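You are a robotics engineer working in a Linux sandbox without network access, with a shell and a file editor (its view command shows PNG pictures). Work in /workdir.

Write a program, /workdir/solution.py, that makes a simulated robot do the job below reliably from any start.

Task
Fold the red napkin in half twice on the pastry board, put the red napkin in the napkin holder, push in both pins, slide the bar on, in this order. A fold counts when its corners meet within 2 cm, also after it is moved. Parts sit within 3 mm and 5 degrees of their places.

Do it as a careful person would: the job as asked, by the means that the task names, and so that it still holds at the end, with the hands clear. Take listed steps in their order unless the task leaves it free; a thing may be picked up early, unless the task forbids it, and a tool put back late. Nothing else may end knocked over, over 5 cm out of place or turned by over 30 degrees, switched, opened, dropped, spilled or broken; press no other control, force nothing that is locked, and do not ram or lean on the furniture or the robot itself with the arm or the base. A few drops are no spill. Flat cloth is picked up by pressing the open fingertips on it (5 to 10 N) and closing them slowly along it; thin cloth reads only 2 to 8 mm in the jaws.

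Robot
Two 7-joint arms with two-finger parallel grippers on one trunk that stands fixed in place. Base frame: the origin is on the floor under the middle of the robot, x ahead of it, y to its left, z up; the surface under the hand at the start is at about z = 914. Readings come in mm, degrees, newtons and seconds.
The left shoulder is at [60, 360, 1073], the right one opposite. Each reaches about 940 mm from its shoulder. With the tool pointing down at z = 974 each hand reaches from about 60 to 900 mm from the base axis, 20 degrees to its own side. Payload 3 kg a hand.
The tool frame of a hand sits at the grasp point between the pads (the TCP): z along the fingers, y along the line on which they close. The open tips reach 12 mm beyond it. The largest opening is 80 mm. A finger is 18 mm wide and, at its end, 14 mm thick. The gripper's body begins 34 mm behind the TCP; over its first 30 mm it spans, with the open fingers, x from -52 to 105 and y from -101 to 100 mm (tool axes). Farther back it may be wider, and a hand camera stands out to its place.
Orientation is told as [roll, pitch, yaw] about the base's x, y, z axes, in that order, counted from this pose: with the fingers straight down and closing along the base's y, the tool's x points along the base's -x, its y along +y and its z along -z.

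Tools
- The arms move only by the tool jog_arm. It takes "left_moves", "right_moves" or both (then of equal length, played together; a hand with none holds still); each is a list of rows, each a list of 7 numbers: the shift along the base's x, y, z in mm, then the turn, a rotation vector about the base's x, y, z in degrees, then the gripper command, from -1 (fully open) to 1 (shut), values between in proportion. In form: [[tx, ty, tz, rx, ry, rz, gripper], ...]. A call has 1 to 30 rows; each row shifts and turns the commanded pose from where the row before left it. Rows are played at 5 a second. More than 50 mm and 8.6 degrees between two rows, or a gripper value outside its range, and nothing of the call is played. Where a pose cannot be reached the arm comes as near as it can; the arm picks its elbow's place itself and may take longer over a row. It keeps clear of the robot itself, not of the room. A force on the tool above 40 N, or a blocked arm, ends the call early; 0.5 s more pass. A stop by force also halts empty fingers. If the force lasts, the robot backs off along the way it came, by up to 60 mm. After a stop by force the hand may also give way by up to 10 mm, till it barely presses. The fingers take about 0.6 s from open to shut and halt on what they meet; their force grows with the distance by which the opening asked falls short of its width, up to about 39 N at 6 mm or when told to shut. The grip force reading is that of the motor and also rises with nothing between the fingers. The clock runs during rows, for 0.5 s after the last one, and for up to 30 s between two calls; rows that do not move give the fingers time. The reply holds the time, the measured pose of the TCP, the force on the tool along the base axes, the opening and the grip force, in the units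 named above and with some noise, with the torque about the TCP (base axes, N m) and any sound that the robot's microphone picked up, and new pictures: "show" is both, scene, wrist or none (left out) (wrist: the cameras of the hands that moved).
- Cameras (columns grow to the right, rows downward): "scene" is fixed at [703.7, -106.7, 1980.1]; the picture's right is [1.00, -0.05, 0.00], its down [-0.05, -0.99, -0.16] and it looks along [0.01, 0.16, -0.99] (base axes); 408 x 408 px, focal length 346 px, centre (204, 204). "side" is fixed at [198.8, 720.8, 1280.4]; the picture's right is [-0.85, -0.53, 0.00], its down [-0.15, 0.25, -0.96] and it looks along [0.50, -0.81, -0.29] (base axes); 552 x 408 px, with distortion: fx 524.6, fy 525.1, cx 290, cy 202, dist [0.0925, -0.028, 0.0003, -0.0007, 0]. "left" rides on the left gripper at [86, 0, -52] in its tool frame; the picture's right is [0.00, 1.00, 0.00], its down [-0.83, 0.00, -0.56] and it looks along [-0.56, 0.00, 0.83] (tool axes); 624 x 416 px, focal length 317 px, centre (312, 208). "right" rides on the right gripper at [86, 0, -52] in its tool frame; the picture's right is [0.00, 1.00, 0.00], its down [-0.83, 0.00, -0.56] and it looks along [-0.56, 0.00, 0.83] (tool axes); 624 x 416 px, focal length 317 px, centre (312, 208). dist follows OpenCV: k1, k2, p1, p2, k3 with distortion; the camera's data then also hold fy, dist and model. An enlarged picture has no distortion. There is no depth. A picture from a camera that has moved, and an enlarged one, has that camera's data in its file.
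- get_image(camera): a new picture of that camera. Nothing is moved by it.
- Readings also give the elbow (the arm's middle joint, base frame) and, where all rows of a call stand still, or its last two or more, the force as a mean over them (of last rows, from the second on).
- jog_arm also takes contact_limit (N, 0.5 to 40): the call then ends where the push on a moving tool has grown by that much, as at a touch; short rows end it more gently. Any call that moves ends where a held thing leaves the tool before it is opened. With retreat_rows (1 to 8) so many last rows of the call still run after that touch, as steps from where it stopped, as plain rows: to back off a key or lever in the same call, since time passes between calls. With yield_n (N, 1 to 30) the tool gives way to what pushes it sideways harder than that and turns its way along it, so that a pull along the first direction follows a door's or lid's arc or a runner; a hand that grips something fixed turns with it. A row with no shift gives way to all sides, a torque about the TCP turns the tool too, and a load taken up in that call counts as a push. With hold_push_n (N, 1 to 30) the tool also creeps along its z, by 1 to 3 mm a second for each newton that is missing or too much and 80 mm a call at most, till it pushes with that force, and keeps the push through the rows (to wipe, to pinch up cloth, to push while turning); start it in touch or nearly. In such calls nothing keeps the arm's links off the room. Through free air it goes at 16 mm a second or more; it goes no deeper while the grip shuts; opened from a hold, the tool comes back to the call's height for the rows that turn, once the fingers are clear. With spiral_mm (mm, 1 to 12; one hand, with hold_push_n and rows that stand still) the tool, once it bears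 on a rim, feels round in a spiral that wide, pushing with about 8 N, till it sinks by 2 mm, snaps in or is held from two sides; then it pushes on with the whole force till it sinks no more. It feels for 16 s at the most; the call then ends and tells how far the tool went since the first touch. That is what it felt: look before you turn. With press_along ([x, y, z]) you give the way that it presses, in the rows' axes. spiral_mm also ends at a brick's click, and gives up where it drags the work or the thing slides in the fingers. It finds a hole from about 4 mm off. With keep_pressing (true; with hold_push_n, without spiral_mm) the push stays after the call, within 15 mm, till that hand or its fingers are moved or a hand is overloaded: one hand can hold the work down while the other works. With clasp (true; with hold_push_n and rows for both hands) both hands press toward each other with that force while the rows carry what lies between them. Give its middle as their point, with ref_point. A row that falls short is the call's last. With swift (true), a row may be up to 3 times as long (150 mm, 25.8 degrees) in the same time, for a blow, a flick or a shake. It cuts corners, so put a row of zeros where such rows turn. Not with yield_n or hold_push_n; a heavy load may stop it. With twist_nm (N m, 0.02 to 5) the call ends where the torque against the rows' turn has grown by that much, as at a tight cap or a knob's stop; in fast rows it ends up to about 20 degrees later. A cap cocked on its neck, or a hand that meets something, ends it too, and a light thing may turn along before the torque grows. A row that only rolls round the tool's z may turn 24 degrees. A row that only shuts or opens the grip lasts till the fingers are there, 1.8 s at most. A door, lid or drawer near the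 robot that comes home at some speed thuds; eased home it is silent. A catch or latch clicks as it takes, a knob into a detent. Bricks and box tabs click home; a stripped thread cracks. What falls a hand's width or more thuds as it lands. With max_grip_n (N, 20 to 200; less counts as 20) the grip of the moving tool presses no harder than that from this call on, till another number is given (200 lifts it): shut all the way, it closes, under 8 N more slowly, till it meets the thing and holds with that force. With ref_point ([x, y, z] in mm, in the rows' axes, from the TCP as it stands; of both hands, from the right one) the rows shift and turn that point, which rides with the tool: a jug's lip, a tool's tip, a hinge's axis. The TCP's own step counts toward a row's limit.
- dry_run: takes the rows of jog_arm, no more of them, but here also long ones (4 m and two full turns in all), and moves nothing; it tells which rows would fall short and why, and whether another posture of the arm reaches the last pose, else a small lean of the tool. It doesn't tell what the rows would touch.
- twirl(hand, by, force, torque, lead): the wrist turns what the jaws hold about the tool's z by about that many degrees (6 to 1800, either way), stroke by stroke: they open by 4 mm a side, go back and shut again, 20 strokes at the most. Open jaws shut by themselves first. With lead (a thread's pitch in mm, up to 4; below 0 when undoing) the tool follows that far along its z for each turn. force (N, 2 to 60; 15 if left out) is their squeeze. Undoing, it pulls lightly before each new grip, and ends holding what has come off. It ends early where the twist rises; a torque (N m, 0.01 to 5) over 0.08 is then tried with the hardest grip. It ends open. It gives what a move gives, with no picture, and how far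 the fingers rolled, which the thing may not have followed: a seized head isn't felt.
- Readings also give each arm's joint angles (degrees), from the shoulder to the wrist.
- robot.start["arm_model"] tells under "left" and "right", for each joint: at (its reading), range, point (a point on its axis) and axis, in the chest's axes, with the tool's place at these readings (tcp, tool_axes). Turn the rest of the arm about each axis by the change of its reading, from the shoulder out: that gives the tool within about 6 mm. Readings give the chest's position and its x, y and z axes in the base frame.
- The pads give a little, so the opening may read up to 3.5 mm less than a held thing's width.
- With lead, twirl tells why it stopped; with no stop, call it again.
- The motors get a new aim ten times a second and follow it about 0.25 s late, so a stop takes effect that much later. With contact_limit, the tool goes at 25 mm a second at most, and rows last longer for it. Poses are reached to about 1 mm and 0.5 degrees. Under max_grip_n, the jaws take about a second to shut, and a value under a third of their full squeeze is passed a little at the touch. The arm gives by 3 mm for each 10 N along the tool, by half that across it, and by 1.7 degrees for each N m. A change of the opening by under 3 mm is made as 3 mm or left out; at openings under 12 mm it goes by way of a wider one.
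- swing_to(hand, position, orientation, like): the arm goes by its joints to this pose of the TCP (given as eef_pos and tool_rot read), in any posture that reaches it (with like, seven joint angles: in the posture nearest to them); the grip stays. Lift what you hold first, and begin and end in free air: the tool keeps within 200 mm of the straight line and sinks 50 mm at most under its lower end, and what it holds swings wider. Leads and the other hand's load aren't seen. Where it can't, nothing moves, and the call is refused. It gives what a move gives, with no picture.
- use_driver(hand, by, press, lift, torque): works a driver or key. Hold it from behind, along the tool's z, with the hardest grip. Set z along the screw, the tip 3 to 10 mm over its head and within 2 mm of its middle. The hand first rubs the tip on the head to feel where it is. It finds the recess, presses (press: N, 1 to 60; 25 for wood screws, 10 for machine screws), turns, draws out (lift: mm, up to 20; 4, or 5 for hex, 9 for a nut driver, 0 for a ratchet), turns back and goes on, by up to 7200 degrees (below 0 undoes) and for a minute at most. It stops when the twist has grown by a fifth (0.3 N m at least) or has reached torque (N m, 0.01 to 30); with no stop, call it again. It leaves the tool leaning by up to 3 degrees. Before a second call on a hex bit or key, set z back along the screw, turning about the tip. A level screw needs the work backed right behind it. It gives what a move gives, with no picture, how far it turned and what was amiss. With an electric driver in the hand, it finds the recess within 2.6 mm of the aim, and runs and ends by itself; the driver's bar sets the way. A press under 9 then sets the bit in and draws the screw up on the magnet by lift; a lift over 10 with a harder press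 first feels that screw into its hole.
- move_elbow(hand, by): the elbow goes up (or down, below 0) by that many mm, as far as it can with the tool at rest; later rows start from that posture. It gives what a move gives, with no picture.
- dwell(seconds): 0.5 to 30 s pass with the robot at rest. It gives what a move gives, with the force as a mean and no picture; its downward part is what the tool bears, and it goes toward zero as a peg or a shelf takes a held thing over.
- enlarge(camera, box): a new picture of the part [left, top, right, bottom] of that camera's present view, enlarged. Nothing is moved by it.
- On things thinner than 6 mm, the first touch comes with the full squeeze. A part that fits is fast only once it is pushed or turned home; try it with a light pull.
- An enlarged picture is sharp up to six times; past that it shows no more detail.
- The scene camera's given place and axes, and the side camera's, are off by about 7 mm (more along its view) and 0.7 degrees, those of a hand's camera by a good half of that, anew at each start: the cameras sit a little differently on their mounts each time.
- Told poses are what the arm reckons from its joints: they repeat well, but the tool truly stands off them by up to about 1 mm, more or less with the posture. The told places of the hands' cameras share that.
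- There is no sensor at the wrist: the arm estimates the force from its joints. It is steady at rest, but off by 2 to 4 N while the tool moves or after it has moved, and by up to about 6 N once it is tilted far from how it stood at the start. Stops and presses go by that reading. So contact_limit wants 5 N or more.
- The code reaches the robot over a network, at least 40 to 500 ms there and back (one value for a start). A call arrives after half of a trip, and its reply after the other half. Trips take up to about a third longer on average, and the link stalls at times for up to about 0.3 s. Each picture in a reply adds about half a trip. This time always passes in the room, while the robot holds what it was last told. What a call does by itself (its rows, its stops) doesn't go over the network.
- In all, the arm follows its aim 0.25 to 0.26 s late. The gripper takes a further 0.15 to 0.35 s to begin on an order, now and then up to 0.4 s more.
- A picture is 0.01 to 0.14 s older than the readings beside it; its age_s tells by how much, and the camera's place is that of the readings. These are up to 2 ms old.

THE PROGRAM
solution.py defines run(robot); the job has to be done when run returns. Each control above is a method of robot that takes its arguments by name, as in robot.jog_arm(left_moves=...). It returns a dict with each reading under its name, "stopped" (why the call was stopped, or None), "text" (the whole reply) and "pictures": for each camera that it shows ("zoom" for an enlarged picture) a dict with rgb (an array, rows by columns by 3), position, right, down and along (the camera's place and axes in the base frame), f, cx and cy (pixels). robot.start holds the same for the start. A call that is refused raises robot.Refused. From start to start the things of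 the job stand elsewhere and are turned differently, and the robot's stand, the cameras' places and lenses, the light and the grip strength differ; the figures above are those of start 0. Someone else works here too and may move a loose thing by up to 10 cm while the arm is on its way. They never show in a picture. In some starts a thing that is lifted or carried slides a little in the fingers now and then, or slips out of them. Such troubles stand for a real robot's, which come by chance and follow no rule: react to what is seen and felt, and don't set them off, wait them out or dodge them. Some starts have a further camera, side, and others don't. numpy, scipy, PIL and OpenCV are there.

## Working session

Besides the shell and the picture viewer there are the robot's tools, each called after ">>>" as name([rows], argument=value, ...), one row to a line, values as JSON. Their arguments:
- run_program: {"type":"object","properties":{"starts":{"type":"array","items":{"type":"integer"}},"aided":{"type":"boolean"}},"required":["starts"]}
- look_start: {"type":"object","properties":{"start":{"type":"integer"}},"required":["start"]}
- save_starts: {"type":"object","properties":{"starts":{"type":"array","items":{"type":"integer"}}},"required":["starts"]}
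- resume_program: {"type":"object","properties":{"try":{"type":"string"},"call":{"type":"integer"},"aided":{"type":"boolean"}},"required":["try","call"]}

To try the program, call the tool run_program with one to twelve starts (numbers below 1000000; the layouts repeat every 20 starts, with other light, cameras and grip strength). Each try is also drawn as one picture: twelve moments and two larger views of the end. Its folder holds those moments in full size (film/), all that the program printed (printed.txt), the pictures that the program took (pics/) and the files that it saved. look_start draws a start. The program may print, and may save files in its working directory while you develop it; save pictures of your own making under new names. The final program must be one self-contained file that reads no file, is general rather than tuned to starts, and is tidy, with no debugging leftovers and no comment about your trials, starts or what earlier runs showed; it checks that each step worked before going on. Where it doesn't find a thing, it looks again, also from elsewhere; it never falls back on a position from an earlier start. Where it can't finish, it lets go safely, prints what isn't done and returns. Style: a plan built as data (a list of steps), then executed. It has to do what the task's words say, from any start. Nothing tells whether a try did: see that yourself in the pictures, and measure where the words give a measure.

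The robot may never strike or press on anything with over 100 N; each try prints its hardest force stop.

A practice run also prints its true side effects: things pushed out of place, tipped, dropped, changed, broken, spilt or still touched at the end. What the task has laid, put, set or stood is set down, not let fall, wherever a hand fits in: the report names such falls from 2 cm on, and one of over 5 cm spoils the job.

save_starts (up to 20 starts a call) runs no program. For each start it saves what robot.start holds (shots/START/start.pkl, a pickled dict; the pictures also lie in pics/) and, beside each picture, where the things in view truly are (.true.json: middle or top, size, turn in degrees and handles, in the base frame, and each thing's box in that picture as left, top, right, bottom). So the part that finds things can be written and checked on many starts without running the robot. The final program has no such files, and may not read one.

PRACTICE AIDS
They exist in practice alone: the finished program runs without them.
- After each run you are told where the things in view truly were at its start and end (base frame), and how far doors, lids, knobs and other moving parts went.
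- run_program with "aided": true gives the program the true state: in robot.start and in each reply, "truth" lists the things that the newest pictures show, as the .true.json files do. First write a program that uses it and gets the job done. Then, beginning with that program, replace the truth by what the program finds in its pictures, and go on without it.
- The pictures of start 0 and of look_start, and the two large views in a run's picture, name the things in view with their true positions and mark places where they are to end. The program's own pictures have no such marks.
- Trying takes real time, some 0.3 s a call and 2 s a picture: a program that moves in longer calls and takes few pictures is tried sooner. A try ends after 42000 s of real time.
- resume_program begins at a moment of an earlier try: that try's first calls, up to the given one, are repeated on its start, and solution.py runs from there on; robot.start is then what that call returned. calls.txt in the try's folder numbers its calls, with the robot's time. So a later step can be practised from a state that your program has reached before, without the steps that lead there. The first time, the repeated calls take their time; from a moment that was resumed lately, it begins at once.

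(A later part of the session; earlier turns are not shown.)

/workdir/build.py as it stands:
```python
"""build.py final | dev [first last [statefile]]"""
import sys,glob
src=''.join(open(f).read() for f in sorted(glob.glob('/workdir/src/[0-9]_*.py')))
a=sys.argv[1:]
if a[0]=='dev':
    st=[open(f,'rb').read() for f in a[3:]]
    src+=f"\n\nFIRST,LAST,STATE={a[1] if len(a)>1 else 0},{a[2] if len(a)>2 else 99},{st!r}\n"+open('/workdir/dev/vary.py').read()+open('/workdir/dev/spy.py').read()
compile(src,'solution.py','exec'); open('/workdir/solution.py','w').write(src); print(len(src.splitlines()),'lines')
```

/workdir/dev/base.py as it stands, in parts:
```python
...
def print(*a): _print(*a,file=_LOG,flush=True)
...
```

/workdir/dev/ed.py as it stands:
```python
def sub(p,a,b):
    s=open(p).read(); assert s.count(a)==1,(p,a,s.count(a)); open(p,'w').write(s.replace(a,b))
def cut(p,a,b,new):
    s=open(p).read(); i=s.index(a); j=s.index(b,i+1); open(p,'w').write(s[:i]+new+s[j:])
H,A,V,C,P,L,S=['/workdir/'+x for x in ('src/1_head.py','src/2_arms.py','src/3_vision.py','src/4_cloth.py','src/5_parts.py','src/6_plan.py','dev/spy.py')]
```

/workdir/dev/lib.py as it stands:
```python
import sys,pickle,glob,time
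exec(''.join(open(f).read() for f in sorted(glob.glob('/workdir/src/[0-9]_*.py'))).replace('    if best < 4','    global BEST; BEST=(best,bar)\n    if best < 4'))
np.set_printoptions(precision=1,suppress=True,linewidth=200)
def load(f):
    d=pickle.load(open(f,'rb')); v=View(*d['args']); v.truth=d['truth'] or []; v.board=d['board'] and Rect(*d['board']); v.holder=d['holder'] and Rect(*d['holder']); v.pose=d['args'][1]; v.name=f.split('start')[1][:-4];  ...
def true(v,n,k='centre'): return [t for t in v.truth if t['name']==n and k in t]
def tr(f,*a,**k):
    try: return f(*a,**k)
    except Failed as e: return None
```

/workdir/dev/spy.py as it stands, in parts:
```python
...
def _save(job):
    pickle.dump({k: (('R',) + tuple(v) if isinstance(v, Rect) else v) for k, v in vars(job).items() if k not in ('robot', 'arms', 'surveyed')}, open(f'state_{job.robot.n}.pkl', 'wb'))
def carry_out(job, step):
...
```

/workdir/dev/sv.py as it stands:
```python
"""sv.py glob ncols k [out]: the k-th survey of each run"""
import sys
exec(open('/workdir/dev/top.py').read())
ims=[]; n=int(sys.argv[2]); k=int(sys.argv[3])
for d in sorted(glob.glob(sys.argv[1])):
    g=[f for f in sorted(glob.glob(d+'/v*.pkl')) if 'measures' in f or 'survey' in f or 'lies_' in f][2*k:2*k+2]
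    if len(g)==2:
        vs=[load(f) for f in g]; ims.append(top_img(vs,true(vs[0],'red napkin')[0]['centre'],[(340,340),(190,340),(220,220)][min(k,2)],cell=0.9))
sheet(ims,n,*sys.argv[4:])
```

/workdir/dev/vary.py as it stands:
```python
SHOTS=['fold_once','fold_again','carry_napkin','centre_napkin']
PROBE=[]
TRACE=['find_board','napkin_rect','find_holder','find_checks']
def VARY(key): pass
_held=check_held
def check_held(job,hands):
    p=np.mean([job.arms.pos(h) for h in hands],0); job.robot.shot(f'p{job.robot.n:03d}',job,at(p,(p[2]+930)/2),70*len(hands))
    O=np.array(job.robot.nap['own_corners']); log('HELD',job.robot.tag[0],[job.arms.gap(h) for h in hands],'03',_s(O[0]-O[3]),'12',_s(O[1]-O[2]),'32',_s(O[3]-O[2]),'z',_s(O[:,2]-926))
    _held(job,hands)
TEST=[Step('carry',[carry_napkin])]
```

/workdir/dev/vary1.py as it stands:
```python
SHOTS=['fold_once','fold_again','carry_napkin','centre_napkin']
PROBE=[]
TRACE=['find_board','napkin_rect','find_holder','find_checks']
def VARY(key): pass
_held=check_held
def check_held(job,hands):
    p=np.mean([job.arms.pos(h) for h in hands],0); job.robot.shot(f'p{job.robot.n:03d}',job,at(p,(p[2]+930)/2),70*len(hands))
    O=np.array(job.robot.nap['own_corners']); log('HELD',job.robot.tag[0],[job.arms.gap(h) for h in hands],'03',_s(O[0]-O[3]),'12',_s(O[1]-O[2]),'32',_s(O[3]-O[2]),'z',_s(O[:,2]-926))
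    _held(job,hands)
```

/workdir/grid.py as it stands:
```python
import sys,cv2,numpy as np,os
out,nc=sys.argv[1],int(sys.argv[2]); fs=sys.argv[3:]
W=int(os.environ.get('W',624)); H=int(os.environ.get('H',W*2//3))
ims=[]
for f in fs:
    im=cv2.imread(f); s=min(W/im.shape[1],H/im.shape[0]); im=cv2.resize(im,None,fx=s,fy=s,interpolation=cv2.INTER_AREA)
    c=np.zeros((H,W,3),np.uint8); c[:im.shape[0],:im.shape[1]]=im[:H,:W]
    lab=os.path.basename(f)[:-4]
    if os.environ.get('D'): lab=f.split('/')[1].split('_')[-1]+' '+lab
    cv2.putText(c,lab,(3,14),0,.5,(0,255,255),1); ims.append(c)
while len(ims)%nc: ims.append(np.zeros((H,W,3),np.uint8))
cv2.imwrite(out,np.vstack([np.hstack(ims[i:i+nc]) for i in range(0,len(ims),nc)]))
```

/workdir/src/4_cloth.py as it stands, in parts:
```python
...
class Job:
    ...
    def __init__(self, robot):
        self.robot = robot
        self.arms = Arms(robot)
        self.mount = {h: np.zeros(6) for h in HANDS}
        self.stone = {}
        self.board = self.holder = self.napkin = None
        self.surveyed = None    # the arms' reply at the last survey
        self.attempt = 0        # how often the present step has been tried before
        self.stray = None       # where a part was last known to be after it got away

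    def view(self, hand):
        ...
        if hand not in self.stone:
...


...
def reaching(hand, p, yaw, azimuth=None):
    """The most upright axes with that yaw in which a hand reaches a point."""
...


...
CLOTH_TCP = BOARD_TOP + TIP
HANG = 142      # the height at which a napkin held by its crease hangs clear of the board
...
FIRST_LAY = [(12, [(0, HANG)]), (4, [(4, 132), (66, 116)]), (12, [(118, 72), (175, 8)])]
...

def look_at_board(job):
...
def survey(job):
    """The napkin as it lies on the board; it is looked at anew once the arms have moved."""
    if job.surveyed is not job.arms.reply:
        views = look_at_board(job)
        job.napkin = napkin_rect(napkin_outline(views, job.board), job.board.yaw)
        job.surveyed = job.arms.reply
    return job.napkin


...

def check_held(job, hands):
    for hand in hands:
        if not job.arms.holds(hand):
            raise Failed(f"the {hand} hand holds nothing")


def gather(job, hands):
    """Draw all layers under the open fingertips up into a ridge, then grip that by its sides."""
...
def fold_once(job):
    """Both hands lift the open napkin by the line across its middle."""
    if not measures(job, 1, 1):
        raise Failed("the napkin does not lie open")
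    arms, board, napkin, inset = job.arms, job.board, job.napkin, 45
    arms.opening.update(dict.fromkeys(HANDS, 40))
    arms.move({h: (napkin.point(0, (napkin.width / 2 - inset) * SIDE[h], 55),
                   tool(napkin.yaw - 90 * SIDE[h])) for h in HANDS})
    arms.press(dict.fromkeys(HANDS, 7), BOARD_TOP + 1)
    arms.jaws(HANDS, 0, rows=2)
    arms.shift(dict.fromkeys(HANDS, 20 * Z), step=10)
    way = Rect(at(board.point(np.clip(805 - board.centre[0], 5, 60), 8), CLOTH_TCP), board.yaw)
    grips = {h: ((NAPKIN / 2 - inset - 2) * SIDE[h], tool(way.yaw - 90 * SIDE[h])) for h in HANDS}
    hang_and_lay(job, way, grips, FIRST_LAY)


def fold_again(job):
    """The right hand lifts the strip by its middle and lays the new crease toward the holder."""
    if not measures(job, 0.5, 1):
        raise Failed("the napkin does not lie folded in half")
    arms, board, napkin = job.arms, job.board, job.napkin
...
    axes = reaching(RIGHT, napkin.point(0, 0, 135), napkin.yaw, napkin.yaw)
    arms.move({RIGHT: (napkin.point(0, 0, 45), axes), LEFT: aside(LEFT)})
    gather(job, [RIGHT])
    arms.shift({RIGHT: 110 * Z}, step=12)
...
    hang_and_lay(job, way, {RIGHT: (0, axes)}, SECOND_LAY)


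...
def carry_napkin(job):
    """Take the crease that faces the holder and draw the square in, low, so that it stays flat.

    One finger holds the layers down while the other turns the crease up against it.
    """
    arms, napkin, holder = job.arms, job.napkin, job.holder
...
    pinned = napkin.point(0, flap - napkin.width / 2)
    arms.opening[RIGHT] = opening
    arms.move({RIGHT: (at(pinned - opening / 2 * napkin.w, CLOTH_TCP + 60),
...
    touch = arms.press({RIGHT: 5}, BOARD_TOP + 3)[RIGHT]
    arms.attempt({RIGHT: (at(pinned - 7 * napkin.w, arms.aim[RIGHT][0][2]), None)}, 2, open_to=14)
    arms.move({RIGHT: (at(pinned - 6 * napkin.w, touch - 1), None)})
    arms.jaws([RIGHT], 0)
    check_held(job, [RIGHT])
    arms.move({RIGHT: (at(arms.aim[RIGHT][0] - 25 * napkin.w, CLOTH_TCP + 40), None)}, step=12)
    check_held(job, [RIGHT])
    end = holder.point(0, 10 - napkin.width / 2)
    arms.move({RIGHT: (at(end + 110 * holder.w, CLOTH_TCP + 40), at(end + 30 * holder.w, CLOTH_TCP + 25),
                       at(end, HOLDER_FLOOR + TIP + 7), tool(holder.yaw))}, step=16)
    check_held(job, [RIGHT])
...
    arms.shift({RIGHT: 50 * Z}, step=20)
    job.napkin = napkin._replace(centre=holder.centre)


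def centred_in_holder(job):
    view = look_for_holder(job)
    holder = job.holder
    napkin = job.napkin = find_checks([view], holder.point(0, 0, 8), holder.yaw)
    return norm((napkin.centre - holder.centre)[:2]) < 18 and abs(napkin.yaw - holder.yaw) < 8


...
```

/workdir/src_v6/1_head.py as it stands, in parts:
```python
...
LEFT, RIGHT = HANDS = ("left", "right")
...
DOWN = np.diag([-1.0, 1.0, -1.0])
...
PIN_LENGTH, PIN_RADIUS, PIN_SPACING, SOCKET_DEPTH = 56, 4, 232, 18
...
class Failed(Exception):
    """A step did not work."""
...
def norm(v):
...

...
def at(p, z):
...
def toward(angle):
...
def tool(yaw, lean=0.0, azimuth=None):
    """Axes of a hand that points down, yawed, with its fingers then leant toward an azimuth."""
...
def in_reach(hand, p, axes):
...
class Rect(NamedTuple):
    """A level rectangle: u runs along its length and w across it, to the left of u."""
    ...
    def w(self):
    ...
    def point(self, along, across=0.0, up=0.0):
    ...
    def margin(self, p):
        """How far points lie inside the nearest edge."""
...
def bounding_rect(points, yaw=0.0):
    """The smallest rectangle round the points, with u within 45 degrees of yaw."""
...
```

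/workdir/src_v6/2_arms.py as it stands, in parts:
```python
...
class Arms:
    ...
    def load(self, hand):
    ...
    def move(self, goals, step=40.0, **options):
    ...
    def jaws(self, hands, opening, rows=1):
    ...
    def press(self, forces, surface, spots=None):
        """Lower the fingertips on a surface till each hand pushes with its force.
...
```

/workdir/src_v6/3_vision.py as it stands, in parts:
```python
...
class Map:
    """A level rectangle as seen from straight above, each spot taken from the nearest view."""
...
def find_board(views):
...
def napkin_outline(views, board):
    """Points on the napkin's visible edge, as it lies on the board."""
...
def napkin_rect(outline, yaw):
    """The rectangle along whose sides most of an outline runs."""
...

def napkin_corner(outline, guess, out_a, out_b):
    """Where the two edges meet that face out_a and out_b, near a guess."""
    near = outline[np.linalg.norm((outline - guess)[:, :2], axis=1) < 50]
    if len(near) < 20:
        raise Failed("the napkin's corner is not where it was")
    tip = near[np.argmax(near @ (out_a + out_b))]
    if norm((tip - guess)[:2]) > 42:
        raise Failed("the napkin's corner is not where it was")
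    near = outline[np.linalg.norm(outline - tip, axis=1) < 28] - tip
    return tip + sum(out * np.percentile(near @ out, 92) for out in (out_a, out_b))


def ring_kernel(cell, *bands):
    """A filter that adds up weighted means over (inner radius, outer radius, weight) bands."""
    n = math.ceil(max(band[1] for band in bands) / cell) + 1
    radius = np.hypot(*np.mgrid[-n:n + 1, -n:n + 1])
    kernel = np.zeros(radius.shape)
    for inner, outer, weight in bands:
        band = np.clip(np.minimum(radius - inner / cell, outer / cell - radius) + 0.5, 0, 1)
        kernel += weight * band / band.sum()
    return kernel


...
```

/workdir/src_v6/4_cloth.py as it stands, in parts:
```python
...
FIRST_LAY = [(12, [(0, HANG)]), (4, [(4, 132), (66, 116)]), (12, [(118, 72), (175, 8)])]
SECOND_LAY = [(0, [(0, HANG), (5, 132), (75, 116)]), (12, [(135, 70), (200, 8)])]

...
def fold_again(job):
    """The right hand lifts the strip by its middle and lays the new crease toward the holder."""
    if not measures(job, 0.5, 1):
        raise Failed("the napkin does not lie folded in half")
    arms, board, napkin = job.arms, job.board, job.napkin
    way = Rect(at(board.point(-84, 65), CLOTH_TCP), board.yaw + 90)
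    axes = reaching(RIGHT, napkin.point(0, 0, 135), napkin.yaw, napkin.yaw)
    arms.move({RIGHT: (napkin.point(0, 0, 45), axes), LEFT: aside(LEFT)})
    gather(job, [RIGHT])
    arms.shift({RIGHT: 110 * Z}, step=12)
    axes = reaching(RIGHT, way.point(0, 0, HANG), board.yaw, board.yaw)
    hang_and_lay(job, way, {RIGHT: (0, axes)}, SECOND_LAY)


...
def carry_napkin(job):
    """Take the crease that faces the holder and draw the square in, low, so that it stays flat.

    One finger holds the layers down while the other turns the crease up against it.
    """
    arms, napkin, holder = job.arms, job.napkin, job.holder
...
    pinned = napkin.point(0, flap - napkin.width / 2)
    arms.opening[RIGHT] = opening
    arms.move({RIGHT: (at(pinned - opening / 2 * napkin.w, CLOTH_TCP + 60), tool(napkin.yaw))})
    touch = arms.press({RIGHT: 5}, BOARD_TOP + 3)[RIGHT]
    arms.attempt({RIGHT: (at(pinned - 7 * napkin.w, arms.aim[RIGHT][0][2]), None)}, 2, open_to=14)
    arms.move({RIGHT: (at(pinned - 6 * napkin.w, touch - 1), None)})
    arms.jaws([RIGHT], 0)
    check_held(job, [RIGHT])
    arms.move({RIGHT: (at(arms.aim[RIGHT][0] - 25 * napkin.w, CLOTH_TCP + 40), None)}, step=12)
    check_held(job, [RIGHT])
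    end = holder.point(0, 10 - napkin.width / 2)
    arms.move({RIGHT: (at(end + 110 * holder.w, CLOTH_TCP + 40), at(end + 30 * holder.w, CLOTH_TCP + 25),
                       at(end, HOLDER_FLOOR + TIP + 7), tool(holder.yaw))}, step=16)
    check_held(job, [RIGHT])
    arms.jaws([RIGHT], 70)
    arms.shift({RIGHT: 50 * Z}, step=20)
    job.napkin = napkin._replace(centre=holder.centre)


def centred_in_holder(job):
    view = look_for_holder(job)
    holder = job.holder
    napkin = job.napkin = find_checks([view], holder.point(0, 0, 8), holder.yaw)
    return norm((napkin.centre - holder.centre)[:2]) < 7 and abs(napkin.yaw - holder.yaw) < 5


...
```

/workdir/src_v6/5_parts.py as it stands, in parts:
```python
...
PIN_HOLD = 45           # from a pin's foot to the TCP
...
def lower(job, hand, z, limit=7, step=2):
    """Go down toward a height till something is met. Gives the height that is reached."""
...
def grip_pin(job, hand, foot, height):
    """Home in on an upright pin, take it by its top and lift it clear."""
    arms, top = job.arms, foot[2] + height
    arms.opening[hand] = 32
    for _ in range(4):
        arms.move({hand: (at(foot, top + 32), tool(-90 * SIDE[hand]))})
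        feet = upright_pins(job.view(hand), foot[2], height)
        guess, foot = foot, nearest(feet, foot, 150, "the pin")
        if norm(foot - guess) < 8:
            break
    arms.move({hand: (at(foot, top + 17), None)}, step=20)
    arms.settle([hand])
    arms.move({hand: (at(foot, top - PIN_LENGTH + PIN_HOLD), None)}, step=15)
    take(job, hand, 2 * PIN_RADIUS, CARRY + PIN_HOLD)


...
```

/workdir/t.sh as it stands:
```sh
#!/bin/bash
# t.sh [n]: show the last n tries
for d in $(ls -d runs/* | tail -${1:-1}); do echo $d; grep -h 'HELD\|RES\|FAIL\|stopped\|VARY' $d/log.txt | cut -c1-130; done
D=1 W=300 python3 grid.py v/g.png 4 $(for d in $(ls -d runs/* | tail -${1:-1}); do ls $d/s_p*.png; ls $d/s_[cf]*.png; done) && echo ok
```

View /workdir/v/g.png

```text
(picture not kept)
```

```bash
cd /workdir && python3 - <<'E'
exec(open('dev/ed.py').read())
sub(C,'SECOND_LAY = [(0, [(0, HANG), (5, 132), (75, 116)]), (12, [(135, 70), (200, 8)])]','SECOND_LAY = [(0, [(0, HANG), (3, 131), (60, 118), (105, 114)]), (12, [(150, 68), (205, 8)])]')
sub(C,'''    way = Rect(at(board.point(-84, 65), CLOTH_TCP), board.yaw + 90)
''','''    end = at(board.point(-80, -135), CLOTH_TCP)
    ways = [Rect(end + 205 * toward(yaw), yaw) for yaw in board.yaw + np.arange(90, 115)]
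    way = next((w for w in ways if in_reach(RIGHT, w.point(0, 0, HANG), DOWN)), ways[-1])
''')
sub(C,'''    axes = reaching(RIGHT, way.point(0, 0, HANG), board.yaw, board.yaw)''','''    axes = reaching(RIGHT, way.point(0, 0, HANG), way.yaw - 90)''')
sub(C,'''    opening, flap = 30, 16
''','''    opening, flap = 32 + 4 * job.attempt, 18 + 4 * job.attempt
''')
sub(C,'''CLOTH_TCP + 60), tool(napkin.yaw))})''','''CLOTH_TCP + 60),
                       tool(napkin.yaw, 3, napkin.yaw + 90))})''')
sub(C,'''    arms.jaws([RIGHT], 70)
''','''    arms.jaws([RIGHT], 30)
''')
sub(C,'< 7 and abs(napkin.yaw - holder.yaw) < 5','< 18 and abs(napkin.yaw - holder.yaw) < 8')
E
cp dev/vary1.py dev/vary.py; echo "TEST=[Step('carry',[carry_napkin])]" >> dev/vary.py; ls runs/039_start{50,42,56}/state*; python3 build.py dev 0 9 runs/039_start50/state_54.pkl
```

```text
runs/039_start42/state_0.pkl
runs/039_start42/state_12.pkl
runs/039_start42/state_15.pkl
runs/039_start42/state_31.pkl
runs/039_start42/state_34.pkl
runs/039_start42/state_50.pkl
runs/039_start42/state_53.pkl
runs/039_start42/state_55.pkl
runs/039_start42/state_69.pkl
runs/039_start42/state_71.pkl
runs/039_start42/state_80.pkl
runs/039_start50/state_0.pkl
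runs/039_start50/state_12.pkl
runs/039_start50/state_15.pkl
runs/039_start50/state_31.pkl
runs/039_start50/state_34.pkl
runs/039_start50/state_49.pkl
runs/039_start50/state_52.pkl
runs/039_start50/state_54.pkl
runs/039_start50/state_66.pkl
runs/039_start50/state_69.pkl
runs/039_start50/state_71.pkl
runs/039_start50/state_83.pkl
runs/039_start50/state_86.pkl
runs/039_start50/state_88.pkl
runs/039_start56/state_0.pkl
runs/039_start56/state_12.pkl
runs/039_start56/state_15.pkl
runs/039_start56/state_31.pkl
runs/039_start56/state_34.pkl
runs/039_start56/state_49.pkl
runs/039_start56/state_52.pkl
runs/039_start56/state_54.pkl
runs/039_start56/state_68.pkl
runs/039_start56/state_70.pkl
runs/039_start56/state_78.pkl
1345 lines
```

>>> resume_program(try="039_start50", call=54, aided=true)

```text
start 50: the program ran to its end; ended at 90 s after 17 calls; force stops 0; side effects: none; picture: runs/040_start50/film.png
truly, at the start (base frame, mm): red napkin middle [727.0, 42.0, 928.0], its own corners [[573.0, 181.0, 927.0], [582.0, -100.0, 927.0], [879.0, -100.0, 927.0], [871.0, 193.0, 927.0]], 98% lying open; pastry board top [730.0, 17.0, 926.0], turned -88.0 degrees; napkin holder top [690.0, -300.0, 922.0], turned 0.0 degrees; weight bar middle [749.0, 328.0, 923.0], turned 0.0 degrees; brass pin middle [622.0, 393.0, 946.0], turned -83.0 degrees; brass pin middle [671.0, 399.0, 946.0], turned -83.0 degrees; pin block middle [647.0, 396.0, 924.0], turned 7.0 degrees; bottle stopper middle [661.0, 254.0, 924.0], turned -174.0 degrees; pastry board middle [730.0, 17.0, 920.0], turned -88.0 degrees; wrap drawer middle [740.0, 527.0, 789.0], slid to 0.0 (shut 0.0, open 380.0); napkin holder middle [690.0, -300.0, 927.0], turned 0.0 degrees; towel drawer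 middle [737.0, 172.0, 787.0], slid to 0.0 (shut 0.0, open 380.0)
truly, at the end (base frame, mm): red napkin middle [687.0, -301.0, 924.0], its own corners [[755.0, -225.0, 925.0], [750.0, -227.0, 924.0], [758.0, -231.0, 923.0], [756.0, -228.0, 926.0]], 27% lying open; pastry board top [729.0, 16.0, 926.0], turned -88.0 degrees; napkin holder top [690.0, -300.0, 922.0], turned 0.0 degrees; weight bar middle [749.0, 328.0, 923.0], turned 0.0 degrees; brass pin middle [622.0, 393.0, 946.0], turned -83.0 degrees; brass pin middle [671.0, 399.0, 946.0], turned -83.0 degrees; napkin holder middle [690.0, -300.0, 927.0], turned 0.0 degrees; pin block middle [647.0, 396.0, 924.0], turned 7.0 degrees; bottle stopper middle [661.0, 254.0, 924.0], turned -174.0 degrees; cutlery drawer middle [736.0, -255.0, 786.0], slid to 0.0 (shut 0.0, open 380.0); towel drawer middle [737.0, 172.0, 787.0], slid to 0.0 (shut 0.0, open 380.0); pastry board middle [729.0, 16.0, 920.0], turned -88.0 degrees; wrap drawer middle [740.0, 527.0, 789.0], slid to 0.0 (shut 0.0, open 380.0); tea towel middle [960.0, 502.0, 917.0], its own corners [[793.0, 616.0, 915.0], [795.0, 611.0, 917.0], [802.0, 612.0, 918.0], [806.0, 612.0, 920.0]], 27% lying open
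truly, parts that move: wrap drawer slides from 0 (shut) to 380 (open) mm: 0 at the start, 0 to 0 on the way, 0 at the end; towel drawer slides from 0 (shut) to 380 (open) mm: 0 at the start, 0 to 0 on the way, 0 at the end; cutlery drawer slides from 0 (shut) to 380 (open) mm: 0 at the start, 0 to 0 on the way, 0 at the end
Done.
```

```bash
cd /workdir && ./t.sh 1
```

```text
runs/040_start50
HELD c [4.0] 03 -3,5,-1 12 -8,5,1 32 -1,3,3 z 3,2,1,4
HELD c [1.8] 03 -2,3,-1 12 -8,5,1 32 -2,4,3 z 3,2,1,4
HELD c [1.8] 03 -2,3,-1 12 -8,4,1 32 -1,3,3 z -1,-2,-3,0
RES carry_napkin spread 9 -3,6,2 -8,4,1 0,0,0 -2,3,3
ok
```

```bash
cd /workdir && cat dev/top.py; cat > dev/fq.py <<'E'
exec(open('/workdir/dev/top.py').read())
import sys
R=[]
for d in sorted(sum([glob.glob(a) for a in sys.argv[1:]],[])):
    g=[f for f in sorted(glob.glob(d+'/v*measures*.pkl'))]
    for k in range(0,len(g),2):
        vs=[load(f) for f in g[k:k+2]]; O=np.array(true(vs[1],'red napkin')[0]['own_corners']); D=np.linalg.norm(O[:,None]-O,axis=2).max()
        if D<100:
            try: b=find_board(vs)
            except Failed: continue
            o=napkin_outline(vs,b); r=napkin_rect(o,b.yaw); bb=bounding_rect(o,b.yaw); p=o[:,:2].astype(np.float32)
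            q=o-r.centre; dg=[np.ptp(q@toward(r.yaw+a)) for a in (45,-45)]
            R.append((D,f"{d[5:8]}/{d[14:]} {D:.0f} fit {r.length:.0f}x{r.width:.0f} bb {bb.length:.0f}x{bb.width:.0f} side {cv2.contourArea(p)**.5:.0f} dg {dg[0]:.0f} {dg[1]:.0f} m {r.margin(o).min():.0f} {r.margin(o).max():.0f}")); break
for _,s in sorted(R): print(s)
E
python3 dev/fq.py 'runs/033*' 'runs/034*' 'runs/039*'; python3 dev/sv.py 'runs/039*' 6 2 && echo ok
```

```text
exec(open('/workdir/dev/lib.py').read())
def top_img(views,c,size=(360,360),z=930,cell=0.7):
    a,b=np.meshgrid(np.arange(size[1]/2,-size[1]/2,-cell),np.arange(size[0]/2,-size[0]/2,-cell))
    P=np.dstack([c[0]+b,c[1]+a,np.full(a.shape,z)])
    out=np.zeros(P.shape,np.uint8); best=np.full(a.shape,np.inf)
    for v in views:
        u,w=v.pixel(P).astype(np.float32).transpose(2,0,1)
        im=cv2.remap(v.rgb,u,w,cv2.INTER_CUBIC); seen=cv2.remap(np.ones(v.rgb.shape[:2],np.uint8) if len(views)==1 else v.clear,u,w,cv2.INTER_NEAREST)>0
        d=np.where(seen,np.linalg.norm(P-v.eye,axis=2),np.inf); out[d<best]=im[d<best]; best=np.minimum(best,d)
    out=np.clip(out*(200/np.percentile(out,98)),0,255).astype(np.uint8)[:,:,::-1].copy()
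    for v in views:
        for t in true(v,'red napkin','own_corners'):
            for k,p in enumerate(t['own_corners']):
                q=(int((c[1]+size[1]/2-p[1])/cell),int((c[0]+size[0]/2-p[0])/cell))
                cv2.circle(out,q,2,[(255,0,0),(0,255,0),(0,255,255),(255,0,255)][k],-1)
    cv2.putText(out,views[0].name,(2,12),0,.45,(255,255,255),1)
    return out
def sheet(ims,n,f='v/g.png'):
    while len(ims)%n: ims.append(ims[0]*0)
    cv2.imwrite(f,np.vstack([np.hstack(ims[i:i+n]) for i in range(0,len(ims),n)]))
def surveys(d,size=(340,340),cell=0.8,pat=('survey','measures','lies_')):
    fs=[f for f in sorted(glob.glob(d+'/v*.pkl')) if any(p in f for p in pat)]; ims=[]
    for a,b in zip(fs[::2],fs[1::2]):
        vs=[load(a),load(b)]; ims.append(top_img(vs,true(vs[0],'red napkin')[0]['centre'],size,cell=cell))
    return ims
039/45 5 fit 150x154 bb 157x160 side 152 dg 209 205 m -5 7
039/44 6 fit 149x149 bb 154x152 side 149 dg 206 204 m -3 5
034/21 7 fit 150x148 bb 153x151 side 149 dg 207 210 m -2 2
034/31 7 fit 150x152 bb 156x159 side 151 dg 207 204 m -7 5
039/66 7 fit 149x147 bb 153x150 side 148 dg 207 204 m -2 3
039/41 8 fit 149x148 bb 151x152 side 148 dg 207 207 m -2 2
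034/23 8 fit 149x152 bb 152x159 side 150 dg 206 209 m -5 6
034/39 10 fit 149x150 bb 152x158 side 149 dg 207 206 m -6 4
039/50 10 fit 149x154 bb 152x161 side 152 dg 207 209 m -4 6
034/27 11 fit 150x146 bb 153x161 side 149 dg 206 210 m -8 3
034/34 11 fit 150x149 bb 154x151 side 149 dg 210 208 m -2 2
039/54 11 fit 149x150 bb 153x158 side 150 dg 208 212 m -6 3
034/29 11 fit 149x152 bb 155x158 side 150 dg 206 199 m -5 7
039/48 11 fit 150x144 bb 153x155 side 147 dg 206 206 m -10 4
033/34 13 fit 150x149 bb 153x156 side 149 dg 210 212 m -6 2
033/20 13 fit 152x147 bb 155x156 side 150 dg 209 213 m -5 3
033/31 13 fit 148x150 bb 156x158 side 149 dg 202 198 m -6 7
034/35 14 fit 150x152 bb 156x158 side 150 dg 205 205 m -5 7
039/40 14 fit 148x145 bb 153x154 side 147 dg 208 204 m -9 3
033/23 15 fit 152x153 bb 156x159 side 152 dg 206 200 m -4 7
033/29 15 fit 151x150 bb 158x157 side 151 dg 205 205 m -6 6
033/39 16 fit 145x147 bb 153x156 side 146 dg 202 193 m -7 9
039/46 16 fit 150x147 bb 153x158 side 149 dg 209 211 m -6 3
039/52 17 fit 152x147 bb 156x166 side 151 dg 211 212 m -15 3
033/26 19 fit 144x142 bb 150x159 side 144 dg 205 198 m -14 9
034/33 19 fit 152x148 bb 155x165 side 150 dg 209 212 m -8 3
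033/37 19 fit 152x152 bb 157x159 side 151 dg 208 196 m -4 9
034/37 20 fit 152x151 bb 158x159 side 152 dg 207 208 m -7 6
033/33 20 fit 144x150 bb 152x159 side 146 dg 206 191 m -7 13
039/56 21 fit 150x146 bb 154x164 side 149 dg 208 212 m -10 3
039/42 29 fit 149x149 bb 153x162 side 149 dg 202 213 m -8 6
033/35 39 fit 131x140 bb 147x151 side 136 dg 192 178 m -15 11
034/20 42 fit 147x167 bb 154x175 side 154 dg 213 204 m -7 12
033/21 44 fit 149x145 bb 153x161 side 147 dg 204 208 m -12 3
034/26 58 fit 148x146 bb 156x157 side 147 dg 197 208 m -7 5
033/27 61 fit 143x143 bb 146x170 side 143 dg 198 194 m -16 10
ok
```

View /workdir/v/g.png

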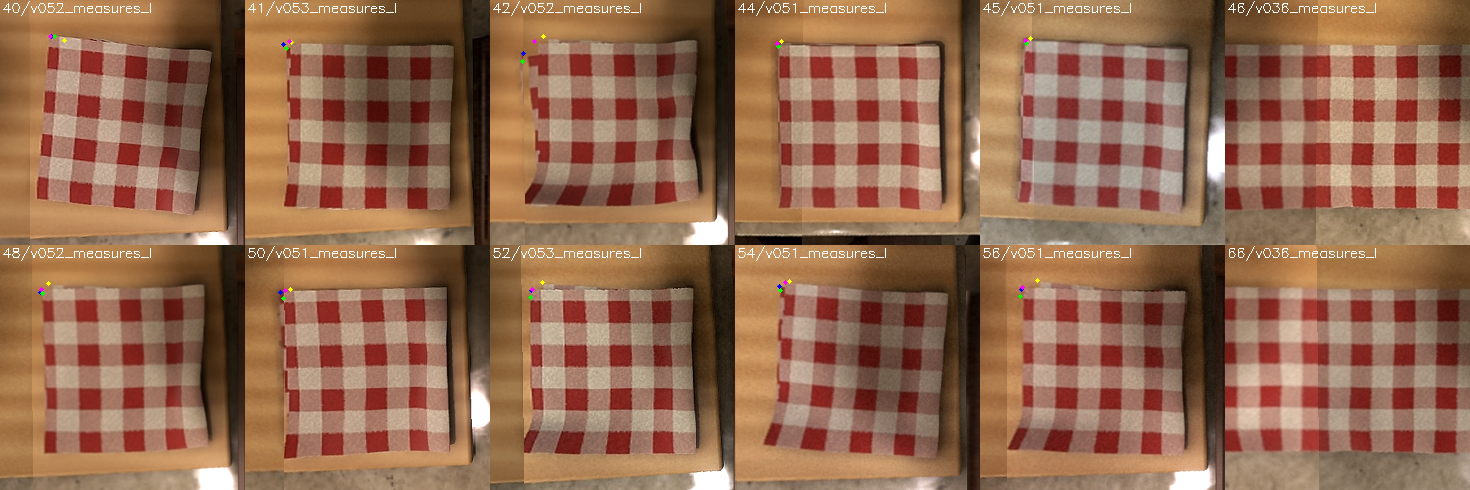

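```bash
cd /workdir && python3 - <<'E'
exec(open('dev/ed.py').read())
cut(V,'def napkin_corner','def ring_kernel','''def agreement(earlier, later, area):
    """How alike the napkin's pattern is in two sets of views, from -1 to 1."""
    maps = [Map(views, area, 2) for views in (earlier, later)]
    both = maps[0].seen & maps[1].seen
    return float(np.corrcoef([(m.red - m.yellow)[both] for m in maps])[0, 1])


''')
sub(C,'''        self.surveyed = None    # the arms' reply at the last survey
''','''        self.views = []         # the pictures of the last survey
        self.surveyed = None    # the arms' reply at that time
''')
sub(C,'''        views = look_at_board(job)
        job.napkin = napkin_rect(napkin_outline(views, job.board), job.board.yaw)
''','''        job.views = look_at_board(job)
        job.napkin = napkin_rect(napkin_outline(job.views, job.board), job.board.yaw)
''')
sub(C,'''def check_held(job, hands):''','''def check_unmoved(job):
    """A last look from close by, before the fingers go down on the napkin."""
    area = job.napkin._replace(length=job.napkin.length + 80, width=job.napkin.width + 80)
    if agreement(job.views, [job.view(RIGHT)], area) < -1:
        raise Failed("the napkin has been moved")


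def check_held(job, hands):''')
sub(C,'''    arms.press(dict.fromkeys(HANDS, 7)''','''    check_unmoved(job)
    arms.press(dict.fromkeys(HANDS, 7)''')
sub(C,'''    gather(job, [RIGHT])
''','''    check_unmoved(job)
    gather(job, [RIGHT])
''')
sub(C,'''    touch = arms.press({RIGHT: 5}''','''    check_unmoved(job)
    touch = arms.press({RIGHT: 5}''')
sub(P,'''    arms.move({hand: (at(foot, top - PIN_LENGTH + PIN_HOLD), None)}, step=15)
''','''    z = top - PIN_LENGTH + PIN_HOLD
    if lower(job, hand, z, limit=10, step=5) > z + 4:
        raise Failed("the fingers do not get round the pin")
''')
sub(S,"('robot', 'arms', 'surveyed')","('robot', 'arms', 'surveyed', 'views')")
E
cp dev/vary1.py dev/vary.py; echo "TRACE+=['agreement','upright_pins','exact_socket','find_bar','bar_on_board','lying_pin']" >> dev/vary.py; cp dev/vary.py dev/vary1.py; python3 build.py dev
```

```text
1353 lines
```

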